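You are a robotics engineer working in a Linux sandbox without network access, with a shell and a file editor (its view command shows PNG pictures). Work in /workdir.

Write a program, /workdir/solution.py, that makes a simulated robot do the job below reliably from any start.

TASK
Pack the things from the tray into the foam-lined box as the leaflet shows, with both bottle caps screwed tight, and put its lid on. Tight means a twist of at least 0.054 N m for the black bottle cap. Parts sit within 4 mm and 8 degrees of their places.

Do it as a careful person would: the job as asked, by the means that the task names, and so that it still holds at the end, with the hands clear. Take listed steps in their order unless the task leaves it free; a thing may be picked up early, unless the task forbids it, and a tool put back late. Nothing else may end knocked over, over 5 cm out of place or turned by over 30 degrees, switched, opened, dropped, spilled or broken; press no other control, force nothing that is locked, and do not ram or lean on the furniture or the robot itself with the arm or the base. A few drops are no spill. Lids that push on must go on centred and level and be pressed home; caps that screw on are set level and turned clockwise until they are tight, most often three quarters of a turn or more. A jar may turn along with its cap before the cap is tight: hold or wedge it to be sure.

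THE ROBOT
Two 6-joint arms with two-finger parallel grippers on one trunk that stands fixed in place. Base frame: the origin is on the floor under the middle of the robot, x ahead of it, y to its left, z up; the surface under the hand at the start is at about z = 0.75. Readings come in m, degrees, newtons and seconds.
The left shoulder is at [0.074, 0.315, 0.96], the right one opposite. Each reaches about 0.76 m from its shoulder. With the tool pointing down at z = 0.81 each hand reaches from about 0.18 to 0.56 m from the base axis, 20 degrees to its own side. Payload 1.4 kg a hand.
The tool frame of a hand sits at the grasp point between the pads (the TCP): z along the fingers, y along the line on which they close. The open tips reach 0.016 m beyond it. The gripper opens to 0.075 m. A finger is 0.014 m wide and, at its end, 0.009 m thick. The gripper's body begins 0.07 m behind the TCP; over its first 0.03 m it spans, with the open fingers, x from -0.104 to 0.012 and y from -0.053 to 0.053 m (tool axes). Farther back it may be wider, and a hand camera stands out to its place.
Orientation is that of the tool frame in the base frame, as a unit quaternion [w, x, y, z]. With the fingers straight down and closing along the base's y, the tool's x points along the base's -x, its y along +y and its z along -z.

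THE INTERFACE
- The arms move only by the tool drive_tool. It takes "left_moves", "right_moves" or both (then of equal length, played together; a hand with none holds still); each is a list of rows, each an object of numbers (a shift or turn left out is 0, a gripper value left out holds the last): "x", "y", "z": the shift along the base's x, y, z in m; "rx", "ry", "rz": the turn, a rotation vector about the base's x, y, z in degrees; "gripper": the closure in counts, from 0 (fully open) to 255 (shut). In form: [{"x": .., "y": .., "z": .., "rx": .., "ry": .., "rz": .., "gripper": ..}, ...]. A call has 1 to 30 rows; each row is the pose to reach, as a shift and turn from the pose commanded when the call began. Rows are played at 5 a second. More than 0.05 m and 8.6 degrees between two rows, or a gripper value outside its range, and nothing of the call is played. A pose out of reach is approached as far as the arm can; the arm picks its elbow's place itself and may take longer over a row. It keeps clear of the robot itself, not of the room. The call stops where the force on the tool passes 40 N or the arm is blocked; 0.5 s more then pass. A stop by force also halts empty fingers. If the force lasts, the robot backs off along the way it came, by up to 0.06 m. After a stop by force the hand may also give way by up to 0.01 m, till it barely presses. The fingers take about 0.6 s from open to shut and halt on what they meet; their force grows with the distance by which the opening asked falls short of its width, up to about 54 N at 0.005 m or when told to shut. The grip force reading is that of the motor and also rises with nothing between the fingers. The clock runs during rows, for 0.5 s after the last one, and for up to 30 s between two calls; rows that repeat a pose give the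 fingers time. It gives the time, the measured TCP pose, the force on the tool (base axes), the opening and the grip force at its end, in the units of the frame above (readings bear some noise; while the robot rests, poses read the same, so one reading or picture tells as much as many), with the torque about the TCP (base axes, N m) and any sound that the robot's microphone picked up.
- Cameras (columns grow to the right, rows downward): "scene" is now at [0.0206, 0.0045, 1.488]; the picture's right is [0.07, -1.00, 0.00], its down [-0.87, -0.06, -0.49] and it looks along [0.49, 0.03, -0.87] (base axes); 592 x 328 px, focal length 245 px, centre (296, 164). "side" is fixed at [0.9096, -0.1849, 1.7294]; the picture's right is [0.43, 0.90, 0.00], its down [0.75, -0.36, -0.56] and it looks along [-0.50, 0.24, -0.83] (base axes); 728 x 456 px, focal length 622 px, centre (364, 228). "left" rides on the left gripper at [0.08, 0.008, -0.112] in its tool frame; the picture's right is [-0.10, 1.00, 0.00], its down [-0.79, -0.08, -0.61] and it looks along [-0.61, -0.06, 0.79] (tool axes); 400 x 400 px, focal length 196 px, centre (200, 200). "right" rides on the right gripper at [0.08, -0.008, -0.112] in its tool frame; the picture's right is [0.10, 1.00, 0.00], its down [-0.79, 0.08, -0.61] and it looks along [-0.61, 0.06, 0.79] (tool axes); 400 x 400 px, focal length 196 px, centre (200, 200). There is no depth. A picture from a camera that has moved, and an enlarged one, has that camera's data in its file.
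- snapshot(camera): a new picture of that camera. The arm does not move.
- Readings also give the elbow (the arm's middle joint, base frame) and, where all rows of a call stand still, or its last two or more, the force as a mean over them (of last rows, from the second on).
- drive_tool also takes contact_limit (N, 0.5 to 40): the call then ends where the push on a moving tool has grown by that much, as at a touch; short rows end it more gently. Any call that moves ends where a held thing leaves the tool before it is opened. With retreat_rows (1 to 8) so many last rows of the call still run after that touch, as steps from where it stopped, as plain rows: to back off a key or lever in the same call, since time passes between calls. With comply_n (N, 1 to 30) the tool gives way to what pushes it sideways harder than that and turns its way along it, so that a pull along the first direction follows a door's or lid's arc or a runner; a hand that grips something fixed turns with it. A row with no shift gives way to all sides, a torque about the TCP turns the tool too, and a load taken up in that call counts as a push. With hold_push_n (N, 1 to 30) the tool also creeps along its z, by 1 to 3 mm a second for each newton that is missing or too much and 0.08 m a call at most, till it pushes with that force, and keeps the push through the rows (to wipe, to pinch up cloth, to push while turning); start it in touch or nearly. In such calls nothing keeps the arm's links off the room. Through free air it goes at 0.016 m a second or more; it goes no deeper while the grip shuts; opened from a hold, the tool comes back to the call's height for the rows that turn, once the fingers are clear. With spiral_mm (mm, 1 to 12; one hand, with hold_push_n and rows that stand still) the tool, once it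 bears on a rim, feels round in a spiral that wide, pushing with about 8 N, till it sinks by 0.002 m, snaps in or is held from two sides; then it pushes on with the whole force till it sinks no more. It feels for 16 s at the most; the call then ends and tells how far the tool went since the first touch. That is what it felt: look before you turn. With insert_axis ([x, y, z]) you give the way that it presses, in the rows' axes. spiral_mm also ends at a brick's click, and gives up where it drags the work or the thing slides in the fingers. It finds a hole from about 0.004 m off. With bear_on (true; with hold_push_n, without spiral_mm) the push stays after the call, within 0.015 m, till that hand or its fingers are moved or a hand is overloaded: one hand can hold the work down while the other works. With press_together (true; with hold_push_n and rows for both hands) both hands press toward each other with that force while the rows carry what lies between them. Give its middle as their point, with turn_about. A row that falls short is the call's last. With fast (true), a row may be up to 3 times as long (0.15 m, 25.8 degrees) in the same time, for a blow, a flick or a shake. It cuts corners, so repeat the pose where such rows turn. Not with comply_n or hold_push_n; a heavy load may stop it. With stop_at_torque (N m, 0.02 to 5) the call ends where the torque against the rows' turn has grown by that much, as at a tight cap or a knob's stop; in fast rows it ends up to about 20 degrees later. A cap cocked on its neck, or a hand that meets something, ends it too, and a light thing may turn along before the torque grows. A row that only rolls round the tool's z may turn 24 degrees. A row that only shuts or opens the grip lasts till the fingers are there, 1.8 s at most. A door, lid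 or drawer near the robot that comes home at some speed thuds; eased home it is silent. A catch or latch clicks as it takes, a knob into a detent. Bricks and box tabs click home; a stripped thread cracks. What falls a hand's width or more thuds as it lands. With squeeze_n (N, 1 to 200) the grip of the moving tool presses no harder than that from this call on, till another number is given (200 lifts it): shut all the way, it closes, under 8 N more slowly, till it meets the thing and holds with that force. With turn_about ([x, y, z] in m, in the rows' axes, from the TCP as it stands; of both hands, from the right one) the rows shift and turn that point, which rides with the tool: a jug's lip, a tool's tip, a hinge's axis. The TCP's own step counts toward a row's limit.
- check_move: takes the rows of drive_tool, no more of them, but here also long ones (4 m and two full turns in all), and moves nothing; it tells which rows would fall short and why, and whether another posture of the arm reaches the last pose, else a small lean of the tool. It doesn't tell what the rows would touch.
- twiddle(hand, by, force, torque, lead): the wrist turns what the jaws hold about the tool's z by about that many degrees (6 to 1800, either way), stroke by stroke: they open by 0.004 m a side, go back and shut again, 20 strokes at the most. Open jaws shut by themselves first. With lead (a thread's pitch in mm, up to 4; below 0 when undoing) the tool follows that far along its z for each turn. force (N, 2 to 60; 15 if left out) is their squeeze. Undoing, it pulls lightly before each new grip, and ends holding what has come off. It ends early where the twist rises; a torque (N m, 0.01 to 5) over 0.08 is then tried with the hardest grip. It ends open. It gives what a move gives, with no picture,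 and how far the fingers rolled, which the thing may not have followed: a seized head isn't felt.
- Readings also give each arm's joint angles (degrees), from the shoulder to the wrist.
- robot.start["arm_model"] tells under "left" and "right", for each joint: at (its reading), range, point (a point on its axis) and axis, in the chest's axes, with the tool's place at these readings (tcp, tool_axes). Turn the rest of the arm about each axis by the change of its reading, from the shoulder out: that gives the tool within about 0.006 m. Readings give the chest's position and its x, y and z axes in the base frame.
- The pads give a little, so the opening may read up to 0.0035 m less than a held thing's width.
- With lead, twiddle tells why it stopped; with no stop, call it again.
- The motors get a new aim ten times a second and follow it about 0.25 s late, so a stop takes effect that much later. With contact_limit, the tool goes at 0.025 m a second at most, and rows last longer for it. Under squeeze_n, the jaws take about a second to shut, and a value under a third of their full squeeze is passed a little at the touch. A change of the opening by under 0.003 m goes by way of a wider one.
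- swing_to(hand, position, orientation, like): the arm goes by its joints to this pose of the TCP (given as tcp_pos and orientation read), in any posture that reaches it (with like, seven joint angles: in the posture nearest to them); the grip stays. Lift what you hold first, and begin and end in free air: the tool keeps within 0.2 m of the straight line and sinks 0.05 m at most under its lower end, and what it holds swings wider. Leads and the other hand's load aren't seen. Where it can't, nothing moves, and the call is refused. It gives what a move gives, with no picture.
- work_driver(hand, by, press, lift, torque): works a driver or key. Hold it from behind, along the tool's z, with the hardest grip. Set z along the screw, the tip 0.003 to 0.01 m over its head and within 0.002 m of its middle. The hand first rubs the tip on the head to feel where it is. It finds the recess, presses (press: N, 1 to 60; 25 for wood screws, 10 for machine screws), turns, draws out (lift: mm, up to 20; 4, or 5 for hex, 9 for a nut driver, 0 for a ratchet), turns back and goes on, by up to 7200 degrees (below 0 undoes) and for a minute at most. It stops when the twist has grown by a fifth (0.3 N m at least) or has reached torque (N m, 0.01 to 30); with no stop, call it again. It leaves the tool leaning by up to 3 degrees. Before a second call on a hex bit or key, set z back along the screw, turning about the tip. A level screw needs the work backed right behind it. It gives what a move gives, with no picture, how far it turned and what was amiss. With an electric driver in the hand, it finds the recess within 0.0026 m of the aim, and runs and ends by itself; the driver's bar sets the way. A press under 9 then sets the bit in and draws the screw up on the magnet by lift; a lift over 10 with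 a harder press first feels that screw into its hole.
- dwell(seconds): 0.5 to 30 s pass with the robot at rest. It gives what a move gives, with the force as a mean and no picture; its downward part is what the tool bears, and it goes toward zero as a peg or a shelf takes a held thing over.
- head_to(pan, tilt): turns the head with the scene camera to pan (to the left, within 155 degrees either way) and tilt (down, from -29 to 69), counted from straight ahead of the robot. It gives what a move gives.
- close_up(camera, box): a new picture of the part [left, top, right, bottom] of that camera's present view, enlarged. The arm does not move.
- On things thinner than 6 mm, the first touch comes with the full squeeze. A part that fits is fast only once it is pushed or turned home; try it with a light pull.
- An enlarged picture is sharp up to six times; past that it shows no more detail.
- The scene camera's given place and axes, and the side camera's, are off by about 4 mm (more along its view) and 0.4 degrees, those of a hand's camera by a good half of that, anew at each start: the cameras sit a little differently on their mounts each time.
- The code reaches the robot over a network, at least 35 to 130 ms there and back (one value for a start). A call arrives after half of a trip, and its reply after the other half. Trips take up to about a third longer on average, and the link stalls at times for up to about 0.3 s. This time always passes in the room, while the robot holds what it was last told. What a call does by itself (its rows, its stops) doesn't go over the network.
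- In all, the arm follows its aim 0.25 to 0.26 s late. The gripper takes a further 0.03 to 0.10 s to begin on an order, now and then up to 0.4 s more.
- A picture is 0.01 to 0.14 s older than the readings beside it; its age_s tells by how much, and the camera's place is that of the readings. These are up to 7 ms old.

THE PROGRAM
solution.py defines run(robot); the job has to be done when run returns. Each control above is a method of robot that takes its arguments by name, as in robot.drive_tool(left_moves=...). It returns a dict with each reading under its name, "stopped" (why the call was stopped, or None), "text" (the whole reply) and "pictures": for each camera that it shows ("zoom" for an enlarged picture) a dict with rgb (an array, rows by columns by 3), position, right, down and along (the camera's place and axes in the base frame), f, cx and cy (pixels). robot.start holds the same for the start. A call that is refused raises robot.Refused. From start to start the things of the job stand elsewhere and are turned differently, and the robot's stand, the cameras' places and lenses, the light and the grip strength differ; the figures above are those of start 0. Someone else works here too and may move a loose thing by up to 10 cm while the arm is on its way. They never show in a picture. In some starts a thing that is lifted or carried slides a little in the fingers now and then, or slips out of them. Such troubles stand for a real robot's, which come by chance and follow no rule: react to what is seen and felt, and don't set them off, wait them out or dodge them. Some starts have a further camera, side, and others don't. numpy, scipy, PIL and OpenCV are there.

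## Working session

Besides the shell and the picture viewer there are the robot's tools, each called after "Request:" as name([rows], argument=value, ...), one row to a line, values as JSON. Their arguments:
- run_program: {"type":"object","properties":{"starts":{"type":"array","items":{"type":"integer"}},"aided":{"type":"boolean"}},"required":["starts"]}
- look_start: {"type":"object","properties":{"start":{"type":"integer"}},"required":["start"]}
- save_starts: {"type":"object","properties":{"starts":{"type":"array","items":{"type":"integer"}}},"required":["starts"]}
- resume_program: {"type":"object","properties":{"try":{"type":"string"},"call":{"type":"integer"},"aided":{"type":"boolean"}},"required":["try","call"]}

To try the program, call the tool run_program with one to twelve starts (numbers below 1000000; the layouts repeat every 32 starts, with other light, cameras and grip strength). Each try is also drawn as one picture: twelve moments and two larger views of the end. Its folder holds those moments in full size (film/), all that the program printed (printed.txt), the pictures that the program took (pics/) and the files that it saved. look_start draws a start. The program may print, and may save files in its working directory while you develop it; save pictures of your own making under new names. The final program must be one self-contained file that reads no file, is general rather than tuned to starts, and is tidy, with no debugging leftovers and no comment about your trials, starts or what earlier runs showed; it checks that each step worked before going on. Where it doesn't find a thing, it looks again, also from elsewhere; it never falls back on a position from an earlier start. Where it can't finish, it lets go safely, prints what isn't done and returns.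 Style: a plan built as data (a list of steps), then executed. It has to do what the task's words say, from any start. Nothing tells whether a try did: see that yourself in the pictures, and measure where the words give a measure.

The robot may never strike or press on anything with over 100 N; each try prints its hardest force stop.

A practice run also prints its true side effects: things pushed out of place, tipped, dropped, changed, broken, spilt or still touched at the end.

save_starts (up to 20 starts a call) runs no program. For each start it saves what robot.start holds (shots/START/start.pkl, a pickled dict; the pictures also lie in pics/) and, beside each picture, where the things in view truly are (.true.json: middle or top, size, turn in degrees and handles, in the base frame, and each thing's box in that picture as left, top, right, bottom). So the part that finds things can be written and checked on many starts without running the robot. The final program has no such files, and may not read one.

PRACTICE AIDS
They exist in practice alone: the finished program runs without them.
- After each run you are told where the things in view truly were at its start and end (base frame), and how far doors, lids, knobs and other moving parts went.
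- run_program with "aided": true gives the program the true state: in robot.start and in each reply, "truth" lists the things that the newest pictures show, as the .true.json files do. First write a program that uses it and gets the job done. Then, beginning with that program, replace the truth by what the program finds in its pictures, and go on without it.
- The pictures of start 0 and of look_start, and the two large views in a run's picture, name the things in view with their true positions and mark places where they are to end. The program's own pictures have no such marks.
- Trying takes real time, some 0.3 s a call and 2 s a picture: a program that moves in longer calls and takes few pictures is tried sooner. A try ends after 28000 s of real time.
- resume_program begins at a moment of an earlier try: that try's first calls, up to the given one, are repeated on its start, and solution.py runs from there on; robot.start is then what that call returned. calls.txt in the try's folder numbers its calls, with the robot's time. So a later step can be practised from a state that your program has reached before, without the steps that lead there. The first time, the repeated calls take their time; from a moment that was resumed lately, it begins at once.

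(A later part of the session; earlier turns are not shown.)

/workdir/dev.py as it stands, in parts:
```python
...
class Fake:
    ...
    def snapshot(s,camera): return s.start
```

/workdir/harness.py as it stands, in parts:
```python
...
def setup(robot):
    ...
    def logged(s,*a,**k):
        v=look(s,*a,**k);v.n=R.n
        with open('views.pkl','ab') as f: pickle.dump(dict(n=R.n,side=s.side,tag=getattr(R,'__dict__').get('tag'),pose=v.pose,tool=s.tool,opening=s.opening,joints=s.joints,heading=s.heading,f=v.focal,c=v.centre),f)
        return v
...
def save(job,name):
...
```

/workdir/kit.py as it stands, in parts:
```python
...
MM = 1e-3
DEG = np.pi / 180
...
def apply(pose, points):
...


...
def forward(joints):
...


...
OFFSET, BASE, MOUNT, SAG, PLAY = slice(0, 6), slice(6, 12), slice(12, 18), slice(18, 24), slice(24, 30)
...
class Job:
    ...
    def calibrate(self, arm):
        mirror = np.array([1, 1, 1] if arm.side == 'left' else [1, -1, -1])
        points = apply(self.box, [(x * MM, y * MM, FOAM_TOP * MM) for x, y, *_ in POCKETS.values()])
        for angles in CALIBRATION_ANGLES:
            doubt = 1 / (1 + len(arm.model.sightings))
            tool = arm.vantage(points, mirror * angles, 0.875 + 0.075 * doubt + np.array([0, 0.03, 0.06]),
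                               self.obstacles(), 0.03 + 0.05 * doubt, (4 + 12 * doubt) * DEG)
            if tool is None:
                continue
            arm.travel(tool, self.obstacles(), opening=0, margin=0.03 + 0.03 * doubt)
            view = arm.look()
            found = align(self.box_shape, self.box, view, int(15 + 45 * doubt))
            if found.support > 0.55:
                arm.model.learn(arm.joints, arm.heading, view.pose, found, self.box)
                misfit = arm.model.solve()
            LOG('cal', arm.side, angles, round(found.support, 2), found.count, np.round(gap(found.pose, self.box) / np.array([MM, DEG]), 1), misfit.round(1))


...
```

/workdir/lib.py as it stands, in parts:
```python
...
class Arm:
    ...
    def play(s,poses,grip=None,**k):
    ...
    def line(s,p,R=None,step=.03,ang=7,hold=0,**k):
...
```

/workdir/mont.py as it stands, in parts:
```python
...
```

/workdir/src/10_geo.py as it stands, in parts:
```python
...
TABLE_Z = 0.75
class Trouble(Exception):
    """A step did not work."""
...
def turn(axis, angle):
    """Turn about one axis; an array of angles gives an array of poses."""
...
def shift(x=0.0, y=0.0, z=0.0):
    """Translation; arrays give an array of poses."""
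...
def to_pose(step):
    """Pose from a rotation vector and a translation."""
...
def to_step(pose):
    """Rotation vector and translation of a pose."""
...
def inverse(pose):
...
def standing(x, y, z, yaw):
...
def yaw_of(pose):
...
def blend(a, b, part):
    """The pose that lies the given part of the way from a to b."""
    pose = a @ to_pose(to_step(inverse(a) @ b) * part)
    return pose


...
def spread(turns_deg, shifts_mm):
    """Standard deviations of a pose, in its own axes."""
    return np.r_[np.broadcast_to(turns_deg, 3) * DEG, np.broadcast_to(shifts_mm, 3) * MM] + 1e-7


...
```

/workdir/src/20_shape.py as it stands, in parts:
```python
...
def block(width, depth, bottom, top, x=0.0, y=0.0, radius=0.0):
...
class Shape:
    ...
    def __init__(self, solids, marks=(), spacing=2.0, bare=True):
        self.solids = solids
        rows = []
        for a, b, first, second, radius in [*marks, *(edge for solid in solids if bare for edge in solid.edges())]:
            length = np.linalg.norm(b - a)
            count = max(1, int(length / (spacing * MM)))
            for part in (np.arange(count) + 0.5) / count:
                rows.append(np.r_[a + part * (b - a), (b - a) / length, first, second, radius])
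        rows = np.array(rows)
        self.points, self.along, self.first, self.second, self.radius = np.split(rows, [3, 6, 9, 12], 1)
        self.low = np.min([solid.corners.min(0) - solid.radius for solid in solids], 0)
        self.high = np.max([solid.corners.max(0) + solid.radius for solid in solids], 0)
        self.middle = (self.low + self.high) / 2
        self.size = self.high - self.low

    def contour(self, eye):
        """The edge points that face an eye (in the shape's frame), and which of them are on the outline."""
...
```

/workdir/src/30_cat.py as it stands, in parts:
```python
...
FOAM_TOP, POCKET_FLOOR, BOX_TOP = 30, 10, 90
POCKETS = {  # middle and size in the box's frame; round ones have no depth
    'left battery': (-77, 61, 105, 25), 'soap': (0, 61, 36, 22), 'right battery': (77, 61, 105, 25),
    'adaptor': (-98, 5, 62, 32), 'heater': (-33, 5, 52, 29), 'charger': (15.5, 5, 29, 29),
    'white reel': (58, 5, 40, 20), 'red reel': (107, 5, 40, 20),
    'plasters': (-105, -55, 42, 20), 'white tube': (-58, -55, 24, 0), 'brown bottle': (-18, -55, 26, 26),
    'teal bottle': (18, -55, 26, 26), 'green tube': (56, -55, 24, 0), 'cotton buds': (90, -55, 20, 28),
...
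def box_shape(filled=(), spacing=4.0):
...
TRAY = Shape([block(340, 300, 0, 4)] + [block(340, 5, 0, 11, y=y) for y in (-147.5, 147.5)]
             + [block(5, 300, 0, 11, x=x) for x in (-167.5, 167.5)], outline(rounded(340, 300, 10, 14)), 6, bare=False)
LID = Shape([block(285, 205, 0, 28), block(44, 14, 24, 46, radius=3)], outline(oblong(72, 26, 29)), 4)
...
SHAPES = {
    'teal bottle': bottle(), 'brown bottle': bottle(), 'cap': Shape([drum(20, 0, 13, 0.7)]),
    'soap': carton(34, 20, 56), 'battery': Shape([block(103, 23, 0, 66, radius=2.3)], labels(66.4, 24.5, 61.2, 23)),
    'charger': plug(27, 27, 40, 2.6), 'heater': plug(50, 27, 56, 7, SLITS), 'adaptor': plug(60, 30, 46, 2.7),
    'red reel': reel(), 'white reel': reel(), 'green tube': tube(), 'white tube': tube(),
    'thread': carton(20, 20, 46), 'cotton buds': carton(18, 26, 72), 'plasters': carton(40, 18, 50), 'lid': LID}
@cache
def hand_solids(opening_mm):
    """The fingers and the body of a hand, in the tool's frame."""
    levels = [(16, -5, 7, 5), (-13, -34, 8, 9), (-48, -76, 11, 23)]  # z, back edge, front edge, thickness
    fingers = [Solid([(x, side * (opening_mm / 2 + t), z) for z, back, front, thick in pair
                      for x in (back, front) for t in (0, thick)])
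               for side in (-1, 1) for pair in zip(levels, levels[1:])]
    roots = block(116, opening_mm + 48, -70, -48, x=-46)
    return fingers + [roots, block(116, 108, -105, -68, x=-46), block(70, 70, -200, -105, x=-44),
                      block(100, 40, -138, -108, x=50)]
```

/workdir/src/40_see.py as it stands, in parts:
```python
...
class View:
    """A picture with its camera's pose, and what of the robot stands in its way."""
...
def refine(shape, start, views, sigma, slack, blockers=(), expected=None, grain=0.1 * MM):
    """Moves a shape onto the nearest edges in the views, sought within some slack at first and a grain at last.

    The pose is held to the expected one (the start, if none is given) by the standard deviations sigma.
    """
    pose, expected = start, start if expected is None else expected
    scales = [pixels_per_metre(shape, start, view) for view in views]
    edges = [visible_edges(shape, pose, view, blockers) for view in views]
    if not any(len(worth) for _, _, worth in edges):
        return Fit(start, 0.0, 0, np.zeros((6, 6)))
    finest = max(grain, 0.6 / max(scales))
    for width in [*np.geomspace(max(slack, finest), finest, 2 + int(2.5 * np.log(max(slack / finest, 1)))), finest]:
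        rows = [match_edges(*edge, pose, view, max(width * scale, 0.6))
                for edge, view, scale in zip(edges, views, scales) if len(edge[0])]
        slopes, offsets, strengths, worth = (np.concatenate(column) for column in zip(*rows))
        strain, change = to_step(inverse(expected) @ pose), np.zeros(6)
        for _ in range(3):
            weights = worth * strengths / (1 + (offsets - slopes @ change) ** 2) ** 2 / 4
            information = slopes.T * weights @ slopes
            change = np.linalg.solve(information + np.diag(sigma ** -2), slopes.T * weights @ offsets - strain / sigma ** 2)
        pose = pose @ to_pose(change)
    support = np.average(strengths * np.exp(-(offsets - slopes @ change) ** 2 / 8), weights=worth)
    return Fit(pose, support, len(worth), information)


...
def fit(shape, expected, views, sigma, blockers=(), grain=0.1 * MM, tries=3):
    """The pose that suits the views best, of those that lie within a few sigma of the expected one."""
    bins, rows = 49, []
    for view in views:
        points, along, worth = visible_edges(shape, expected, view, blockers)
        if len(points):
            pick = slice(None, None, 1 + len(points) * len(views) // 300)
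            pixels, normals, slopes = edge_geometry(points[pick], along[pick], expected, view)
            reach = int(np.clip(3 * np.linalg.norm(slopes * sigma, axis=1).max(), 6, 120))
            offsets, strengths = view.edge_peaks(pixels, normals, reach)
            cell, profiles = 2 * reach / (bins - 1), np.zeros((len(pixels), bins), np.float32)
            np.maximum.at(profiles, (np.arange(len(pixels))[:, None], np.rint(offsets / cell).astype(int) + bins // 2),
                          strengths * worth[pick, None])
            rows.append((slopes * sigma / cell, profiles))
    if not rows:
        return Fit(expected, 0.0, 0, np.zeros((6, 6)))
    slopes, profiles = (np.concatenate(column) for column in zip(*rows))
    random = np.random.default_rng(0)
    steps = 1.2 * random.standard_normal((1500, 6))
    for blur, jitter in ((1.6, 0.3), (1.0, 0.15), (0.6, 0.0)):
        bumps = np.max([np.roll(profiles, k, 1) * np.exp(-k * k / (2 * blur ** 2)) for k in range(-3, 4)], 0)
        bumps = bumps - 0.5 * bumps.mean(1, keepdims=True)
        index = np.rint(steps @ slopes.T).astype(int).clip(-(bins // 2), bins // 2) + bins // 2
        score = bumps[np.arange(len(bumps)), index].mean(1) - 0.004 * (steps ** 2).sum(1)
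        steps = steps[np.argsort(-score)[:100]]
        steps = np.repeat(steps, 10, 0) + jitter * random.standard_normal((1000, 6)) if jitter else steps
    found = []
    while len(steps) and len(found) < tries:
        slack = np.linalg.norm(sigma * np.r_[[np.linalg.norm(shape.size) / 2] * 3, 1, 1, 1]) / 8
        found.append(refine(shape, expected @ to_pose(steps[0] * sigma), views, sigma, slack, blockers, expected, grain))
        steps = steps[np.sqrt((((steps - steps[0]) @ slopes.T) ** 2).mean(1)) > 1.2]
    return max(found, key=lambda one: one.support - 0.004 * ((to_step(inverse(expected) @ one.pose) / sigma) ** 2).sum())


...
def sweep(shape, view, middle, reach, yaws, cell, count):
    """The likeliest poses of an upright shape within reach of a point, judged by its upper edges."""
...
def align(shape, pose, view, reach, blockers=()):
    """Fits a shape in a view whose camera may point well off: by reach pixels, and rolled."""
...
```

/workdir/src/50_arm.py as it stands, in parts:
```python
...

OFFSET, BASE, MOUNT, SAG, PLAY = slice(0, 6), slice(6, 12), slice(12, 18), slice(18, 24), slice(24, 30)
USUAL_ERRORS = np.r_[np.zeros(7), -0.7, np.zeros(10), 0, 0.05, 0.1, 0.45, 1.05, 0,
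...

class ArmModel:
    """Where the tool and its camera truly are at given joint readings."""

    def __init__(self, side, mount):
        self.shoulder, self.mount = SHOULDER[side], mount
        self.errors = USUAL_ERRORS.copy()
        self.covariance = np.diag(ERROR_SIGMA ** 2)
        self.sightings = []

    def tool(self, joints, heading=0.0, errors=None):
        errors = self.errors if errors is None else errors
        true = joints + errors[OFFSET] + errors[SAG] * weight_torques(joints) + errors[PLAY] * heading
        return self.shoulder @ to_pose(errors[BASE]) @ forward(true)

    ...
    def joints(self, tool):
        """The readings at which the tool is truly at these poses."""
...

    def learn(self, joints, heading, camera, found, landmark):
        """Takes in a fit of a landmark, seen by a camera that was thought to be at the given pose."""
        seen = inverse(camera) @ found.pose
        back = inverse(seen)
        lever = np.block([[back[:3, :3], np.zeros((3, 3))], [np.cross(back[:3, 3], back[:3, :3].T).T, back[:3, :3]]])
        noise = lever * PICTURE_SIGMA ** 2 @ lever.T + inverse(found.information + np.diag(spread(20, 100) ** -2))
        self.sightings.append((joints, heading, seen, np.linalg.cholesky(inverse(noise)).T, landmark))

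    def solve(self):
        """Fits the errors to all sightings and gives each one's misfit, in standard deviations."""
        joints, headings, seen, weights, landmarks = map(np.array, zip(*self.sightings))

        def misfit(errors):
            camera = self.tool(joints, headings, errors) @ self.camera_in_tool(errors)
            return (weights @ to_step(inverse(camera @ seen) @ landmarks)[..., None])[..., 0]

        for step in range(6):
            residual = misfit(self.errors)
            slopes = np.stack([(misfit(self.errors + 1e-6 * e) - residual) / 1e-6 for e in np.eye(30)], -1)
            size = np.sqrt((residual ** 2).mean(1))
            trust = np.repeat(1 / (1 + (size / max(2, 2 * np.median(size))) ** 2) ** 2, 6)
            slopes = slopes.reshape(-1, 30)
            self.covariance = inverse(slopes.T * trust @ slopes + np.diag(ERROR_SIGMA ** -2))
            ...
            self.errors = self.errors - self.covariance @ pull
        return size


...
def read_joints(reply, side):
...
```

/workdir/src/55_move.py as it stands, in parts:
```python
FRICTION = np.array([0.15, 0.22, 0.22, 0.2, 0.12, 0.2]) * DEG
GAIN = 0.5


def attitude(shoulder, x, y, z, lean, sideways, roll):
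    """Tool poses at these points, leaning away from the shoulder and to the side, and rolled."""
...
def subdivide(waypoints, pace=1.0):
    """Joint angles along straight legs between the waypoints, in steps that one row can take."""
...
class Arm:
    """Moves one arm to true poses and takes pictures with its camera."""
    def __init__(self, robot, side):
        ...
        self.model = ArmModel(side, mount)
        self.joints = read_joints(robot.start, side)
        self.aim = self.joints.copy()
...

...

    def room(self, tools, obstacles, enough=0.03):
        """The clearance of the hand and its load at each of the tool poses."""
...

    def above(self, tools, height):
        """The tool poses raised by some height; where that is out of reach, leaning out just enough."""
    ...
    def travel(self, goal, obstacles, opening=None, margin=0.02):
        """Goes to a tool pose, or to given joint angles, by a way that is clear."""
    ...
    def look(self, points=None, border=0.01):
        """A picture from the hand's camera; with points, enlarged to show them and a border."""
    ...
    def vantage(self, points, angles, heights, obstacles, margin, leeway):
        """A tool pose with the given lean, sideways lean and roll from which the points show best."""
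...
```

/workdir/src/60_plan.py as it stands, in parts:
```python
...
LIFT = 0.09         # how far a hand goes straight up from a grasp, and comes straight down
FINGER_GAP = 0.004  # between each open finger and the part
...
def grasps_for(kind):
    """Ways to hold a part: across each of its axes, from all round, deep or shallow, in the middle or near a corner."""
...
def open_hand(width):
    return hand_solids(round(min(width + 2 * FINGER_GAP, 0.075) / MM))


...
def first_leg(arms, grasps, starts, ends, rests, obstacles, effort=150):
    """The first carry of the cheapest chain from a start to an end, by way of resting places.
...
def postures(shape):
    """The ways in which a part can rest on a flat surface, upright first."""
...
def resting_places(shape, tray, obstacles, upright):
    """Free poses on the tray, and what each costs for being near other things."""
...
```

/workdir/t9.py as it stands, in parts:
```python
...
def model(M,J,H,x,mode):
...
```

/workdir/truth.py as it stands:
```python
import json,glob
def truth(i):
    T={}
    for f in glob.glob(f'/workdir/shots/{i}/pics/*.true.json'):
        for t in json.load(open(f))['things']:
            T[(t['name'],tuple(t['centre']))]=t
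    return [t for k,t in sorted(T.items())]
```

Request:
run_program(starts=[4,17])

```text
start 4: the program ran to its end; ended at 140 s after 160 calls; force stops 0; side effects: none; picture: runs/010_start4/film.png
truly, at the start (base frame, m): foam-lined travel box middle [0.404, -0.108, 0.795], turned -89.0 degrees; brown bath oil bottle middle [0.404, 0.183, 0.785], turned 94.0 degrees; teal mouthwash bottle middle [0.367, 0.248, 0.785], turned -90.0 degrees; blue travel battery middle [0.623, 0.285, 0.787], turned -90.0 degrees; blue travel battery middle [0.704, 0.18, 0.783], turned -76.0 degrees; pink soap carton middle [0.491, 0.099, 0.782], turned 149.0 degrees; black travel adaptor middle [0.545, 0.289, 0.785], turned -121.0 degrees; white mat heater middle [0.609, 0.185, 0.79], turned 105.0 degrees; orange cube charger middle [0.453, 0.145, 0.782], turned 1.0 degrees; white cable reel middle [0.559, 0.12, 0.784], turned -90.0 degrees; red cable reel middle [0.386, 0.094, 0.784], turned 61.0 degrees; white shower gel tube middle [0.434, 0.097, 0.792], turned 52.0 degrees; green hand cream tube middle [0.444, 0.299, 0.792], turned 124.0 degrees; yellow plaster carton middle [0.367, 0.182, 0.779], turned -90.0 degrees; purple cotton bud carton middle [0.544, 0.211, 0.79], turned -145.0 degrees; beige thread carton middle [0.431, 0.248, 0.777], turned -90.0 degrees
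truly, at the end (base frame, m): foam-lined travel box middle [0.404, -0.108, 0.795], turned -89.0 degrees; brown bath oil bottle middle [0.404, 0.183, 0.785], turned 94.0 degrees; teal mouthwash bottle middle [0.367, 0.248, 0.785], turned -90.0 degrees; blue travel battery middle [0.623, 0.285, 0.787], turned -90.0 degrees; blue travel battery middle [0.704, 0.18, 0.783], turned -76.0 degrees; pink soap carton middle [0.491, 0.099, 0.782], turned 149.0 degrees; black travel adaptor middle [0.545, 0.289, 0.785], turned -121.0 degrees; white mat heater middle [0.609, 0.185, 0.79], turned 105.0 degrees; orange cube charger middle [0.453, 0.145, 0.782], turned 1.0 degrees; white cable reel middle [0.559, 0.12, 0.784], turned -90.0 degrees; red cable reel middle [0.386, 0.094, 0.784], turned 61.0 degrees; white shower gel tube middle [0.434, 0.097, 0.792], turned 52.0 degrees; green hand cream tube middle [0.444, 0.299, 0.792], turned 124.0 degrees; yellow plaster carton middle [0.367, 0.182, 0.779], turned -90.0 degrees; purple cotton bud carton middle [0.544, 0.211, 0.79], turned -145.0 degrees; beige thread carton middle [0.431, 0.248, 0.777], turned -90.0 degrees

start 17: the program ran to its end; ended at 139 s after 160 calls; force stops 0; side effects: none; picture: runs/010_start17/film.png
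truly, at the start (base frame, m): foam-lined travel box middle [0.351, -0.06, 0.795], turned -89.0 degrees; brown bath oil bottle middle [0.377, 0.274, 0.785], turned 164.0 degrees; teal mouthwash bottle middle [0.444, 0.368, 0.785], turned 69.0 degrees; blue travel battery middle [0.523, 0.335, 0.787], turned -90.0 degrees; blue travel battery middle [0.523, 0.195, 0.787], turned -90.0 degrees; pink soap carton middle [0.316, 0.348, 0.782], turned 95.0 degrees; black travel adaptor middle [0.51, 0.481, 0.781], turned -1.0 degrees; white mat heater middle [0.615, 0.265, 0.786], turned -170.0 degrees; orange cube charger middle [0.395, 0.23, 0.782], turned -90.0 degrees; white cable reel middle [0.595, 0.147, 0.78], turned -174.0 degrees; red cable reel middle [0.31, 0.282, 0.784], turned 107.0 degrees; white shower gel tube middle [0.472, 0.275, 0.792], turned 176.0 degrees; green hand cream tube middle [0.357, 0.355, 0.792], turned 107.0 degrees; yellow plaster carton middle [0.465, 0.171, 0.779], turned -147.0 degrees; purple cotton bud carton middle [0.286, 0.171, 0.79], turned -4.0 degrees; beige thread carton middle [0.275, 0.355, 0.777], turned 95.0 degrees
truly, at the end (base frame, m): foam-lined travel box middle [0.351, -0.06, 0.795], turned -89.0 degrees; brown bath oil bottle middle [0.377, 0.274, 0.785], turned 164.0 degrees; teal mouthwash bottle middle [0.444, 0.368, 0.785], turned 69.0 degrees; blue travel battery middle [0.523, 0.335, 0.787], turned -90.0 degrees; blue travel battery middle [0.523, 0.195, 0.787], turned -90.0 degrees; pink soap carton middle [0.316, 0.348, 0.782], turned 95.0 degrees; black travel adaptor middle [0.51, 0.481, 0.781], turned -1.0 degrees; white mat heater middle [0.615, 0.265, 0.786], turned -170.0 degrees; orange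 cube charger middle [0.395, 0.23, 0.782], turned -90.0 degrees; white cable reel middle [0.595, 0.147, 0.78], turned -174.0 degrees; red cable reel middle [0.31, 0.282, 0.784], turned 107.0 degrees; white shower gel tube middle [0.472, 0.275, 0.792], turned 176.0 degrees; green hand cream tube middle [0.357, 0.355, 0.792], turned 107.0 degrees; yellow plaster carton middle [0.465, 0.171, 0.779], turned -147.0 degrees; purple cotton bud carton middle [0.286, 0.171, 0.79], turned -4.0 degrees; beige thread carton middle [0.275, 0.355, 0.777], turned 95.0 degrees
```

```bash
cd /workdir; cat > t15.py <<'E'
from dev import *
import PIL.ImageDraw as ID
for run in ('010_start4','010_start17'):
    D=pickle.load(open(f'runs/{run}/D.pkl','rb'))
    E=np.array([(d[1]-d[2])/DEG for d in D]).reshape(5,31,6);Q=np.array([d[1]/DEG for d in D]).reshape(5,31,6)
    print(run)
    for k in (0,3):
        print((E[k].T*100).round().astype(int));print('dq',((Q[k,-1]-Q[k,-2])*100).round())
    print('F',np.array([d[3] for d in D[:31]]).T.round(0).astype(int))
E
python t15.py
```

```text
010_start4
[[ 19  11  17   2  16  23   6 -15  -7 -15 -16   3   3  11   8  11  -2   5 -21 -35 -25 -22 -15 -30 -14 -19 -15 -11 -10 -25 -12]
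 [ 29  19   8   9  16  31  18  -5 -13 -29 -56 -35   0   9  19  19  28  44   8 -18 -40 -56 -26 -51 -50 -49 -52 -37 -43 -44 -34]
 [-33  -8   7   9  18 -14 -30 -20 -25   0  11  -2  10  27   0  13  15 -19 -32 -39  -9 -10 -47  -9  61  57  62  40  61  46  51]
 [  6 -11  -8   7  15  28  12   2  -2 -17 -39 -33   0   0  19  -1  25  26  27  -1 -10 -27 -13 -42 -54 -62 -63 -57 -61 -53 -70]
 [  2  20  20  34  16  19   3 -16 -17 -18 -11 -32  17  28  35  17  29  15   9  -4 -12 -10 -30  -5 -10  -7  -8  -8 -11   5  -8]
 [ 27  32  26  48  35  27   5  -3 -11 -18 -17 -17  24  31  31  12  38  30  -6  -5 -11 -20  -7  14  13  10   5  10  10  14  11]]
dq [  0.   5.  85. -90.  -0.  -0.]
[[  5  20   9   8  24  27  18   0   9 -16  -8 -20  -4  13  20  -4  13  -5 -11 -11   4  -6  -5 -11  -5   1  -3 -12  -7 -18  -9]
 [-12   4   7  14  12  15 -10  -8 -23 -35 -32 -39  -2  26  17  18  14  32   5 -30 -37 -23 -35 -37 -18 -13  -4   1  -7   4   4]
 [-21  -6  22  36  28  15  10  -4 -24 -22 -20   1  -1  32  33  39  47 -22 -52 -20 -36 -41  -6  -3  30  25  33  25  15  20  33]
 [ 25  19   0  13   7   5 -21 -23  -9 -17 -21 -26  11  12   7  11 -12  26   7 -24 -10 -13 -33 -34 -39 -38 -45 -28 -23 -26 -39]
 [ 21  17  26  40  -1   2 -16 -11 -33  -3 -11   5   5   3  11  36  15  36  -4 -24 -49 -33  -6 -16 -17 -17 -13  -9 -12  -9 -10]
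 [ 33  28  35  43   7  13   4 -10  -3  -1 -18  17  19  21  42  33  24  33  15 -12 -16 -14 -11 -24 -18 -12  -8  -2  -4  -7  -4]]
dq [  0.   5.  85. -90.  -0.  -0.]
F [[ 2  2  2 -1 -3 -2 -2 -3 -1 -2 -1  0  0  2 -1  0  2  1  2  1 -1  0  0  0  0  1  1  0  0 -2  0]
 [ 0  1  2  0 -1 -1 -1 -2 -1 -1  0  1  0  1 -1 -1  2  1  1  0  0  0  1 -1  1  1  1  0  0 -1  1]
 [ 1  1  1  0 -1 -1 -1 -2  0  0 -2  0  0  1 -1  0  1  0  1 -1 -1 -1  0  0  0  1  1  1  0 -1  0]]
010_start17
[[  0  -1  18  22   8  22   7  12 -11 -31 -23 -23  -7   9  31  29   9  18   6   4 -16 -21   4 -14 -15 -22 -10  -4  -7  -8   5]
 [ 40  53  62  44  32  29   2 -19 -17 -26 -22 -13   5  35  22  31  25  24  -9 -40 -50 -40 -27 -45 -49 -41 -43 -30 -36 -30 -10]
 [-27 -34 -39 -26 -16 -15 -12 -14 -38   7 -16 -20  18 -10  16  -1   5   6 -14  18 -17 -26 -49 -34  56  40  40  33  58  36  14]
 [ 14  38  50  49  23  17 -15 -15  18 -30  -1   2   8  46  12  20  24  22 -17 -29 -14  -9  -2  -3 -54 -45 -40 -27 -43 -38 -28]
 [ 10  17   1   8  18  11   1 -24  -2 -26 -20 -14   1  19  -8  -2  19  13 -19 -22  -5 -28 -47 -25 -23 -21 -11 -29 -18 -15 -31]
 [ 28  28  18  37  18  29  30  -4  24  -1  -2  -2  27  24  13  12  28  17 -22 -17   4 -20  -9  -1   0   6   9   6   7   8  -3]]
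dq [  0.   5.  85. -90.  -0.  -0.]
[[-16 -12   0  21  22  25  23  -6 -12 -11  -1 -15  -6  23   4   9  14  12  -7   5  -3  -5   8 -16  -9 -17 -20 -13 -13 -15 -10]
 [  0   8  20  43  36  48   8 -12 -16 -35 -32 -29  10  36  -3  21  22  47  19  13  -7  -6 -12 -12 -14   2 -10  -7  -2  -4   9]
 [-72 -43 -35 -47 -37 -16  -4 -12  -2  -6 -21 -33  -6 -14  18  12  14 -48 -74 -78 -47 -67 -57 -51  11 -14   3   2   1   0  12]
 [ 69  41  43  61  44  47  -7 -16 -18 -27 -15  -3  25  47  16  28  11  49  15  27   4  -7   3 -10 -25  -3 -19 -21 -24 -10 -12]
 [ -2  17  26  -3  23  23  10  12  -2 -26 -35   0  23   0  28  10  25  36  -6 -28 -42 -23 -45 -15  -3 -10 -11 -13 -12  -9  -5]
 [ 12  14  21   2  17  11  -4  -7   2  -3 -22 -10  30  11  20  36  10  28   0  -4 -22 -27 -44 -19  -4   5   8   2  13  14   8]]
dq [  0.   5.  85. -90.  -0.  -0.]
F [[ 2  0  0  2  1 -1 -1 -1 -2  1 -2  1 -2 -1  0 -2  0  2  0  1  1 -1 -1 -1  1  0 -1  0  1  1  2]
 [ 2  0  1  1 -1 -1  0  0 -2  1 -1  0 -2 -1 -1 -1  0  1  0  2  1 -1  1  1  1  0  0  1  0  0  2]
 [ 1  1  0  1  0  0  0 -1 -1  0  0  1 -1  0 -1 -2  1  0 -1  2  0 -1 -1 -1 -1  0  0  1  0  0  2]]
```

```bash
cd /workdir; cat > t15.py <<'E'
from dev import *
for run in ('010_start4','010_start17'):
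    D=pickle.load(open(f'runs/{run}/D.pkl','rb'))
    E=np.array([(apply(forward(d[2]),[0,0,.04])-apply(forward(d[1]),[0,0,.04]))[0]/MM for d in D]).reshape(5,31,3)
    print(run)
    for k in range(5): print(E[k,23:].T.round(1).tolist())
E
python t15.py
```

```text
010_start4
[[-3.2, -0.6, -1.2, -0.9, -1.4, -0.7, -1.2, -1.5], [0.5, 1.2, 1.1, 1.0, 0.3, 0.9, 1.0, 0.3], [-4.1, -0.6, -0.7, -0.7, -0.8, -0.2, -0.8, -0.2]]
[[-2.0, -0.1, -0.6, -0.6, -0.2, -0.5, -0.1, -0.6], [0.3, 0.2, 0.2, -0.1, 0.0, 0.2, 0.2, 0.5], [-3.4, -0.3, -0.3, -0.6, 0.5, 0.5, 1.1, 1.4]]
[[-1.6, 0.3, -0.2, -0.1, -0.2, -0.2, -0.7, -0.1], [1.9, 0.6, -0.0, 0.4, 0.4, 0.3, 0.7, 0.3], [-4.3, -0.6, -0.5, -0.7, -0.8, -0.3, 0.2, 1.2]]
[[-2.1, -0.7, -0.8, -0.8, -0.5, -0.7, -0.7, -0.5], [0.4, 0.5, 0.2, 0.4, 0.9, 0.7, 1.2, 0.7], [-2.4, 0.3, 0.3, 1.2, 1.1, 0.2, 1.0, 1.6]]
[[-2.3, -0.5, -0.5, -0.7, 0.1, 0.2, -0.1, -0.8], [1.7, 1.1, 1.1, 1.1, 0.9, 1.0, 1.7, 0.9], [-3.0, -0.2, 0.0, -0.2, 0.6, 0.8, 0.4, 1.0]]
010_start17
[[-2.4, -1.0, -1.5, -0.7, -0.6, -0.1, -0.8, -1.0], [0.5, 1.5, 1.7, 0.8, 1.3, 1.3, 0.8, 0.3], [-4.8, -0.8, -1.1, -1.1, -0.7, 0.3, -0.5, -0.3]]
[[-2.4, -0.1, -0.4, -0.1, 0.2, 0.6, 0.4, 0.8], [1.1, 1.1, 1.0, 0.8, 0.6, 0.6, 0.6, 0.8], [-3.4, -0.7, 0.2, 0.5, 0.5, 1.6, 1.7, 2.0]]
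[[-1.5, 1.2, -0.2, 0.3, -0.0, 0.5, 0.4, 0.9], [2.3, 0.2, 1.6, 0.6, 1.2, 1.3, 1.3, 1.7], [-4.0, 0.9, -1.9, -0.4, -0.8, 0.1, 0.1, 0.2]]
[[-3.2, -0.9, -1.3, -1.3, -1.3, -1.5, -1.0, -0.2], [0.3, 0.4, 1.0, 1.3, 0.9, 0.9, 1.0, 0.8], [-3.3, -0.4, -0.6, -0.5, -0.4, -0.2, -0.3, 1.1]]
[[-2.6, -0.1, -1.1, -0.5, -0.2, 0.0, -0.5, -0.6], [1.2, 0.8, 0.7, 0.8, 0.5, 0.7, 0.5, 0.5], [-3.2, -0.0, -0.9, -0.5, -0.2, 0.8, -0.3, 0.9]]
```

```bash
cd /workdir; python -c "
from dev import *
for run in ('009_start4','009_start17'):
    j=pickle.load(open(f'runs/{run}/job.pkl','rb'))
    for a in j.arms.values():
        e=a.model.errors;s=np.sqrt(np.diag(a.model.covariance));print(a.side,'off',(e[OFFSET]/DEG).round(1),'sag',(e[SAG]/DEG).round(2),'play',(e[PLAY]/DEG).round(3),(s[PLAY]/DEG).round(3))
"
```

```text
left off [ 0.4 -0.  -1.4 -3.2 -0.4  1.9] sag [ 0.    0.05  0.11  0.31  1.18 -0.01] play [-0.077 -0.054 -0.02  -0.025 -0.015 -0.078] [0.029 0.028 0.033 0.039 0.041 0.036]
right off [ 0.6  0.2 -0.4 -0.1 -1.2 -0.4] sag [ 0.    0.05  0.08  0.46  1.2  -0.  ] play [-0.125 -0.023 -0.026 -0.039 -0.056 -0.061] [0.028 0.028 0.026 0.036 0.04  0.03 ]
left off [ 0.1  0.2 -0.1 -2.9 -1.6  0.2] sag [0.   0.06 0.05 0.25 1.01 0.01] play [-0.078 -0.046 -0.031 -0.028  0.019 -0.098] [0.029 0.03  0.033 0.036 0.039 0.033]
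right off [-0.3 -0.2  0.2  0.6  0.4  1.9] sag [0.   0.05 0.09 0.22 1.04 0.01] play [-0.098 -0.051 -0.022 -0.008 -0.04  -0.024] [0.029 0.031 0.028 0.032 0.038 0.033]
```

```bash
cd /workdir; python - <<'E'
import re
def sub(f,a,b,n=1):
    s=open(f).read();assert a in s,(f,a);open(f,'w').write(s.replace(a,b))
# priors as matrices
sub('src/10_geo.py','''    """Standard deviations of a pose, in its own axes."""
    return np.r_[np.broadcast_to(turns_deg, 3) * DEG, np.broadcast_to(shifts_mm, 3) * MM] + 1e-7
''','''    """How unsure a pose is: a matrix whose columns are steps of one standard deviation, in its own axes."""
    return np.diag(np.r_[np.broadcast_to(turns_deg, 3) * DEG, np.broadcast_to(shifts_mm, 3) * MM] + 1e-7)


def lever(pose):
    """Takes small steps from the axes of a pose into the axes in which that pose is given."""
    axes = pose[:3, :3]
    return np.block([[axes, np.zeros((3, 3))], [np.cross(pose[:3, 3], axes.T).T, axes]])
''')
sub('src/10_geo.py','''    """The pose that lies the given part of the way from a to b."""
    pose = a @ to_pose(to_step(inverse(a) @ b) * part)
    return pose
''','''    """The pose that lies the given part of the way from a to b."""
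    return a @ to_pose(to_step(inverse(a) @ b) * part)
''')
f='src/40_see.py'
sub(f,"    finest = max(grain","    finest, prior = max(grain")
sub(f,"0.6 / max(scales))","0.6 / max(scales)), inverse(sigma @ sigma.T)")
sub(f,"information + np.diag(sigma ** -2), slopes.T * weights @ offsets - strain / sigma ** 2)","information + prior, slopes.T * weights @ offsets - prior @ strain)")
sub(f,"np.linalg.norm(slopes * sigma, axis=1)","np.linalg.norm(slopes @ sigma, axis=1)")
sub(f,"(slopes * sigma / cell, profiles)","(slopes @ sigma / cell, profiles)")
sub(f,"np.linalg.norm(sigma * np.r_[[np.linalg.norm(shape.size) / 2] * 3, 1, 1, 1]) / 8","np.linalg.norm(np.r_[[np.linalg.norm(shape.size) / 2] * 3, 1, 1, 1] * sigma.T) / 8")
sub(f,"to_pose(steps[0] * sigma)","to_pose(sigma @ steps[0])")
sub(f,"    return max(found, key=lambda one: one.support - 0.004 * ((to_step(inverse(expected) @ one.pose) / sigma) ** 2).sum())",
"""    strains = [np.linalg.solve(sigma, to_step(inverse(expected) @ one.pose)) for one in found]
    return found[np.argmax([one.support - 0.004 * strain @ strain for one, strain in zip(found, strains)])]""")
f='src/50_arm.py'
s=open(f).read();a=s.index('OFFSET, BASE');b=s.index('class ArmModel')
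s=s[:a]+'''OFFSET, BASE, MOUNT, SAG = slice(0, 6), slice(6, 12), slice(12, 18), slice(18, 24)
USUAL_ERRORS = np.r_[np.zeros(7), -0.7, np.zeros(10), 0, 0.05, 0.09, 0.35, 1.08, 0] * DEG
ERROR_SIGMA = np.r_[np.array([0.7, 0.7, 1, 4, 3, 4]) * DEG, np.diag(spread(0.4, (15, 6, 6))), np.diag(spread(0.25, 2.5)),
                    np.array([0.01, 0.04, 0.06, 0.25, 0.25, 0.1]) * DEG]
PICTURE_SIGMA = spread(0.08, 0.4)
PLAY = np.array([0.095, 0.045, 0.025, 0.025, 0.025, 0.065]) * DEG   # by which a link trails its motor
FRICTION = np.array([0.15, 0.25, 0.25, 0.22, 0.12, 0.18]) * DEG     # by which a motor trails its aim


'''+s[b:]
open(f,'w').write(s)
sub(f,"def tool(self, joints, heading=0.0, errors=None)","def tool(self, joints, errors=None)")
sub(f," + errors[PLAY] * heading","")
sub(f,"def learn(self, joints, heading, camera","def learn(self, joints, camera")
sub(f,'''        back = inverse(seen)
        lever = np.block([[back[:3, :3], np.zeros((3, 3))], [np.cross(back[:3, 3], back[:3, :3].T).T, back[:3, :3]]])
        noise = lever * PICTURE_SIGMA ** 2 @ lever.T + inverse(found.information + np.diag(spread(20, 100) ** -2))
        self.sightings.append((joints, heading, seen,''','''        shake = lever(inverse(seen)) @ PICTURE_SIGMA
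        noise = shake @ shake.T + inverse(found.information + inverse(spread(20, 100) ** 2))
        self.sightings.append((joints, seen,''')
sub(f,"joints, headings, seen, weights","joints, seen, weights")
sub(f,"self.tool(joints, headings, errors)","self.tool(joints, errors)")
sub(f,"np.eye(30)","np.eye(24)");sub(f,"reshape(-1, 30)","reshape(-1, 24)")
f='src/55_move.py'
sub(f,"FRICTION = np.array([0.15, 0.22, 0.22, 0.2, 0.12, 0.2]) * DEG\nGAIN = 0.5\n\n\n","")
s=open(f).read();a=s.index("        self.joints = read_joints(robot.start, side)");b=s.index("    def room(self")
s=s[:a]+'''        self.aim = self.joints = read_joints(robot.start, side)
        self.heading, self.trail = np.zeros(6), np.zeros(6)
        self.rest = np.array([55 if side == 'left' else -55, 4, 14, -33, 0, 0]) * DEG
        self.load = []  # what the hand carries, as (pose in the tool's frame, solids)
        self.read(robot.start)

    def read(self, reply):
        motors = read_joints(reply, self.side)
        self.joints = np.clip(self.joints, motors - PLAY, motors + PLAY)
        self.opening = reply[self.side + '_opening']
        self.force = np.array(reply[self.side + '_ft_force'])
        self.torque = np.array(reply[self.side + '_ft_torque'])
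        self.text = reply['text']

    @property
    def tool(self):
        return self.model.tool(self.joints)

    def hand(self):
        return hand_solids(round(self.opening / MM))

    def send(self, rows, opening=None, **options):
        """Plays rows of shifts and turns; gives the reason if the arm was stopped."""
        rows = [dict(zip(('x', 'y', 'z', 'rx', 'ry', 'rz'), map(float, row))) for row in rows]
        if opening is not None:
            rows[0]['gripper'] = float(np.clip(255 * (1 - opening / WIDEST), 0, 255))
        reply = self.robot.drive_tool(**{self.side + '_moves': rows}, **options)
        self.read(reply)
        return reply['stopped'] or ('out of reach' if 'out of reach' in reply['text'] else None)

    def forget_aim(self):
        """For when the robot has moved its aim by itself."""
        self.aim, self.trail, self.heading = self.joints, np.zeros(6), np.zeros(6)

    def drive(self, path, opening=None, **options):
        """Takes the joints through the rows of a path; gives the reason if the arm was stopped.

        Each aim is set ahead by what the joints trailed last time, and by their friction and play.
        """
        if np.isnan(path).any():
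            raise Trouble(f'the {self.side} arm cannot reach that far')
        for first in range(0, len(path), 30):
            part, headings = np.array(path[first:first + 30]), [self.heading]
            for step in np.diff([self.joints, *part], axis=0):
                headings.append(np.clip(headings[-1] + step / (0.12 * DEG), -1, 1))
            aims = part + self.trail + (FRICTION + PLAY) * headings[1:]
            before, poses = forward(self.aim), forward(aims)
            turns = to_step(poses @ inverse(before))[:, :3] / DEG
            stopped = self.send(np.c_[poses[:, :3, 3] - before[:3, 3], turns], opening, **options)
            if stopped:
                self.forget_aim()
                return stopped
            self.aim, self.heading = aims[-1], headings[-1]
            self.trail = np.clip(self.trail + 0.6 * (part[-1] - self.joints), -0.8 * DEG, 0.8 * DEG)
        return None

    def grip(self, opening, squeeze=200):
        self.send([np.zeros(6)], opening, squeeze_n=squeeze)

    def column(self, tool, height, step=0.02, **options):
        """Goes straight up or down to some height above a tool pose, and at once onto that line."""
        now = self.tool[2, 3] - tool[2, 3]
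        heights = np.linspace(now, height, int(abs(height - now) / step) + 2)[1:]
        return self.drive(subdivide([self.joints, *self.model.joints(self.above(tool, heights))]), **options)

'''+s[b:]
open(f,'w').write(s)
sub('src/30_cat.py',"@cache\ndef hand_solids","WIDEST = 0.075\n\n\n@cache\ndef hand_solids")
sub('src/60_plan.py',"FINGER_GAP, 0.075)","FINGER_GAP, WIDEST)")
sub('src/70_job.py',"learn(arm.joints, arm.heading, view.pose","learn(arm.joints, view.pose")
sub('src/20_shape.py',"        self.size = self.high - self.low\n","        self.size = self.high - self.low\n        self.corners = np.array(list(itertools.product(*zip(self.low, self.high))))\n")
sub('harness.py',",heading=s.heading","")
E
cat > src/70_job.py <<'E'
# ---------------------------------------------------------------- the job

CALIBRATION_ANGLES = [  # lean, sideways lean and roll of the tool, in degrees, for the left arm
    (15, 0, 0), (20, 12, -45), (15, -15, -90), (30, 15, -100), (35, -12, -30), (12, 18, 20), (30, -10, 60),
    (15, 12, 100), (8, -18, 85), (45, 0, 10)]
SQUEEZE = 30  # N


@dataclass(eq=False)
class Part:
    kind: str
    pose: np.ndarray
    pocket: str = None

    @property
    def shape(self):
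        return SHAPES[self.kind]


class Job:
    def __init__(self, robot):
        self.robot = robot
        self.arms = {side: Arm(robot, side) for side in ('left', 'right')}
        self.box_shape = box_shape()
        self.box = self.tray = self.lid = None
        self.parts = []
        self.fixed = [(shift(0.5, 0, TABLE_Z), [block(1500, 2500, -100, 0)])]

    def scene(self):
        return View(self.robot.snapshot(camera='scene')['pictures']['scene'])

    def spot(self, shape, view, middle, reach, yaws):
        guesses = sweep(shape, view, (*middle, TABLE_Z), reach, np.array(yaws) * DEG, 4 * MM, 6)
        found = max((refine(shape, guess, [view], spread((0, 0, 5), (20, 20, 3)), 4 * MM) for guess in guesses),
                    key=lambda found: found.support)
        return standing(*found.pose[:2, 3], TABLE_Z, yaw_of(found.pose)), found.support

    def find_furniture(self):
        view = self.scene()
        facing = np.arange(-125, -54, 2.5)
        self.box, support = self.spot(box_shape(spacing=6), view, (0.42, -0.05), (0.25, 0.35), [*facing, *facing + 180])
        x, y = self.box[:2, 3]
        self.tray, _ = self.spot(TRAY, view, (x + 0.05, y + 0.33), (0.15, 0.13), np.arange(-15, 16, 1.5))
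        self.lid, _ = self.spot(LID, view, (x, y - 0.35), (0.15, 0.15), facing)
        behind = apply(self.box, self.box_shape.points)[:, 0].max()
        leaflet = shift(behind, self.tray[1, 3] - 0.18, TABLE_Z) @ turn(Y, 25 * DEG)
        self.fixed += [(leaflet, [block(400, 500, 0, 320, x=200, y=-250)])]

    def obstacles(self, without=None):
        parts = [(part.pose, part.shape.solids) for part in self.parts if part is not without]
        parts = parts or [(self.tray, [block(600, 500, 0, 80, x=60, y=80)])]
        return self.fixed + [(self.box, self.box_shape.solids), (self.tray, TRAY.solids), (self.lid, LID.solids)] + parts

    def park(self, arm):
        if abs(arm.joints - arm.rest).max() > 2 * DEG:
            arm.travel(arm.rest, self.obstacles())

    def calibrate(self, arm):
        mirror = np.array([1, 1, 1] if arm.side == 'left' else [1, -1, -1])
        points = apply(self.box, [(x * MM, y * MM, FOAM_TOP * MM) for x, y, *_ in POCKETS.values()])
        for angles in CALIBRATION_ANGLES:
            doubt = 1 / (1 + len(arm.model.sightings))
            tool = arm.vantage(points, mirror * angles, 0.875 + 0.075 * doubt + np.array([0, 0.03, 0.06]),
                               self.obstacles(), 0.03 + 0.05 * doubt, (4 + 12 * doubt) * DEG)
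            if tool is None:
                continue
            arm.travel(tool, self.obstacles(), opening=0, margin=0.03 + 0.03 * doubt)
            view = arm.look()
            found = align(self.box_shape, self.box, view, int(15 + 45 * doubt))
            if found.support > 0.55:
                arm.model.learn(arm.joints, view.pose, found, self.box)
                misfit = arm.model.solve()
        LOG('cal', arm.side, misfit.round(1))

    def sight(self, arm, part, sigma):
        """Looks at a part where it rests and brings its pose up to date."""
        view = arm.look(apply(part.pose, part.shape.corners))
        upright = shift(*part.pose[:3, 3])
        found = fit(part.shape, part.pose, [view], lever(inverse(part.pose) @ upright) @ sigma, self.obstacles(part))
        LOG(' sight', round(found.support, 2), found.count, D(part.pose, found.pose))
        SHOW(view, part.shape, found.pose)
        part.pose = found.pose

    def check_hold(self, arm, part, view, sigma):
        """Brings up to date how a part sits in the fingers."""
        held = arm.load[0][0]
        blockers = [(self.box, self.box_shape.solids[:4])]
        found = fit(part.shape, arm.tool @ held, [view], lever(inverse(held)) @ sigma, blockers)
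        now = inverse(arm.tool) @ found.pose
        LOG(' hold', round(found.support, 2), found.count, D(held, now))
        SHOW(view, part.shape, found.pose)
        arm.load = [(now, part.shape.solids)]
        part.pose = found.pose

    def pick(self, part, leg):
        arm = leg.arm
        arm.travel(arm.above(part.pose @ leg.grasp, LIFT), self.obstacles(), leg.width + 2 * FINGER_GAP)
        self.sight(arm, part, spread((0.3, 0.3, 3), (4, 4, 1)))
        arm.column(part.pose @ leg.grasp, 0.035)
        self.sight(arm, part, spread((0.3, 0.3, 1), (1, 1, 0.7)))
        stopped = arm.column(part.pose @ leg.grasp, 0.0, contact_limit=12)
        LOG(' down', stopped, D(part.pose @ leg.grasp, arm.tool), arm.force)
        arm.grip(0, SQUEEZE)
        LOG(' grip', arm.opening, leg.width, D(part.pose @ leg.grasp, arm.tool), arm.force)
        held = inverse(leg.grasp)
        moved = inverse(arm.tool) @ part.pose @ leg.grasp
        held = shift(moved[0, 3], 0, moved[2, 3]) @ turn(Y, to_step(moved)[1]) @ held
        arm.load = [(held, part.shape.solids)]
        arm.column(arm.tool, LIFT)
        self.check_hold(arm, part, arm.look(apply(arm.tool @ held, part.shape.corners)), spread((1, 1, 1), (0.8, 0.6, 0.8)))

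    def insert(self, part, leg, name):
        arm = leg.arm
        seat = inverse(self.box) @ leg.end
        depth = (FOAM_TOP - POCKET_FLOOR) * MM
        arm.travel(arm.above(leg.end @ inverse(arm.load[0][0]), LIFT + 0.005), self.obstacles(part))
        box = self.box
        shape = box_shape([other.pocket for other in self.parts], 3)
        for height in (depth + 0.015, depth + 0.005, depth + 0.002, None):
            points = apply(box @ seat, part.shape.corners * [1, 1, 0] + [0, 0, depth])
            view = arm.look(np.vstack([points, apply(arm.tool @ arm.load[0][0], part.shape.corners)]), 0.03)
            self.check_hold(arm, part, view, spread((0.3, 0.3, 0.3), 0.3))
            found = fit(shape, box, [view], lever(seat) @ spread(0.3, 1.5), [(other.pose, other.shape.solids) for other in self.parts])
            LOG(' box', round(found.support, 2), found.count, D(box @ seat, found.pose @ seat), 'part', D(found.pose @ seat, part.pose))
            SHOW(view, shape, found.pose)
            box = found.pose
            if height:
                arm.column(box @ seat @ inverse(arm.load[0][0]), height)
        for attempt in range(3):
            stopped = arm.column(box @ seat @ inverse(arm.load[0][0]), 0.0, 0.005, contact_limit=10)
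            left = (inverse(box @ seat) @ arm.tool @ arm.load[0][0])[2, 3]
            LOG(' in', stopped, D(box @ seat, arm.tool @ arm.load[0][0]), arm.force)
            if left < 0.008:
                break
            arm.send([np.zeros(6)], hold_push_n=8, spiral_mm=4, insert_axis=[0, 0, -1])
            arm.forget_aim()
            LOG(' spiral', D(box @ seat, arm.tool @ arm.load[0][0]), arm.force, TEXT(arm.text))
            if (inverse(box @ seat) @ arm.tool @ arm.load[0][0])[2, 3] < 0.008:
                break
        self.release(arm, leg)
        part.pose, part.pocket = leg.end, name
        self.sight(arm, part, spread(1, 1))
        part.pose = leg.end

    def release(self, arm, leg):
        arm.grip(leg.width + 2 * FINGER_GAP)
        arm.load = []
        arm.column(arm.tool, LIFT)

    def set_down(self, part, leg):
        arm = leg.arm
        tool = leg.end @ inverse(arm.load[0][0])
        arm.travel(arm.above(tool, LIFT), self.obstacles(part))
        arm.column(tool, 0.008)
        stopped = arm.column(tool, -0.004, 0.004, contact_limit=5)
        LOG(' set down', stopped, D(tool, arm.tool), arm.force)
        self.release(arm, leg)
        part.pose = leg.end
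        self.sight(arm, part, spread((0.3, 0.3, 2), (2, 2, 1)))

    def next_leg(self, part, name):
        x, y, *_ = POCKETS[name]
        ends = self.box @ shift(x * MM, y * MM, POCKET_FLOOR * MM) @ turn(Z, np.array([0, np.pi]))
        obstacles = self.obstacles(part)
        near = [item for item in obstacles[1:] if item[1] is not TRAY.solids]
        rests = resting_places(part.shape, self.tray, near, part.pose[2, 2] > 0.9)
        return first_leg(list(self.arms.values()), grasps_for(part.kind), ([part.pose], [0]), (ends, [0, 0]), rests, obstacles)

    def pack(self, name):
        kind = 'battery' if 'battery' in name else name
        parts = [part for part in self.parts if part.kind == kind and not part.pocket]
        while not any(part.pocket for part in parts):
            legs = [(leg, part) for part in parts if (leg := self.next_leg(part, name))]
            if not legs:
                raise Trouble(f'no way to pack the {name}')
            leg, part = min(legs, key=lambda pair: pair[0].cost)
            LOG(name, leg.arm.side, 'final' if leg.final else 'rest', 'slant', round(np.arccos(np.clip(-(part.pose @ leg.grasp)[2, 2], -1, 1)) / DEG), leg.grasp[:3, 3] / MM, leg.grasp[:3, 1])
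            for arm in self.arms.values():
                if arm is not leg.arm:
                    self.park(arm)
            self.pick(part, leg)
            if leg.final:
                self.insert(part, leg, name)
            else:
                self.set_down(part, leg)


def LOG(*words):
    pass


def SHOW(*words):
    pass


def D(a, b):
    step = to_step(inverse(a) @ b)
    return '[%.1f %.1f %.1f | %.1f %.1f %.1f]' % (*step[3:] / MM, *step[:3] / DEG)


def TEXT(text):
    return [line for line in text.split('\n') if not line.startswith(('left_', 'right_', 'chest', 't:', 'right joints', 'left joints'))]
E
cat >> harness.py <<'E'
def SHOW(view,shape,pose):
    with open('fits.pkl','ab') as f: pickle.dump((getattr(view,'n',0),next((k for k,s in SHAPES.items() if s is shape),'box'),pose),f)
kit.SHOW=SHOW
KIND={'brown bath':'brown bottle','teal mouth':'teal bottle','blue trave':'battery','pink soap ':'soap','black trav':'adaptor','white mat ':'heater','orange cub':'charger','white cabl':'white reel','red cable ':'red reel','white show':'white tube','green hand':'green tube','yellow pla':'plasters','purple cot':'cotton buds','beige thre':'thread'}
def truthparts(T):
    out=[]
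    for t in T:
        k=KIND.get(t['name'][:10])
        if k is None: continue
        p=standing(*t['centre'][:2],t['foot_top_z'][0],t['yaw']*DEG)
        out.append(Part(k,p@postures(SHAPES[k])[1] if t['tilt']>45 else p))
    return out
def load(name,R):
    job=pickle.load(open(name,'rb'));job.robot=R
    for a in job.arms.values(): a.robot=R
    return job
E
python build.py; cat > solution.py <<'E'
import sys;sys.path.insert(0,'/workdir')
from harness import *
def run(robot):
    R,LOG=setup(robot);job=Job(R);L,Rt=job.arms['left'],job.arms['right']
    T=robot.start['truth']
    job.find_furniture();b=T[0];job.box=standing(*b['centre'][:2],.75,b['yaw']*DEG)
    job.park(L);R.tag='cal';job.calibrate(Rt)
    job.park(Rt);job.calibrate(L);job.parts=truthparts(T);save(job,'job%d.pkl'%R.n)
    for name in ['teal bottle','brown bottle','soap','left battery','right battery','charger','heater','adaptor','red reel','white reel','green tube','white tube','thread','cotton buds','plasters']:
        R.tag=name
        try: job.pack(name)
        except Trouble as e:
            LOG('TROUBLE',e)
            if any(a.load for a in job.arms.values()): break
        save(job,'job%d.pkl'%R.n)
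    job.park(L);job.park(Rt)
E
```

```text
(no output)
```

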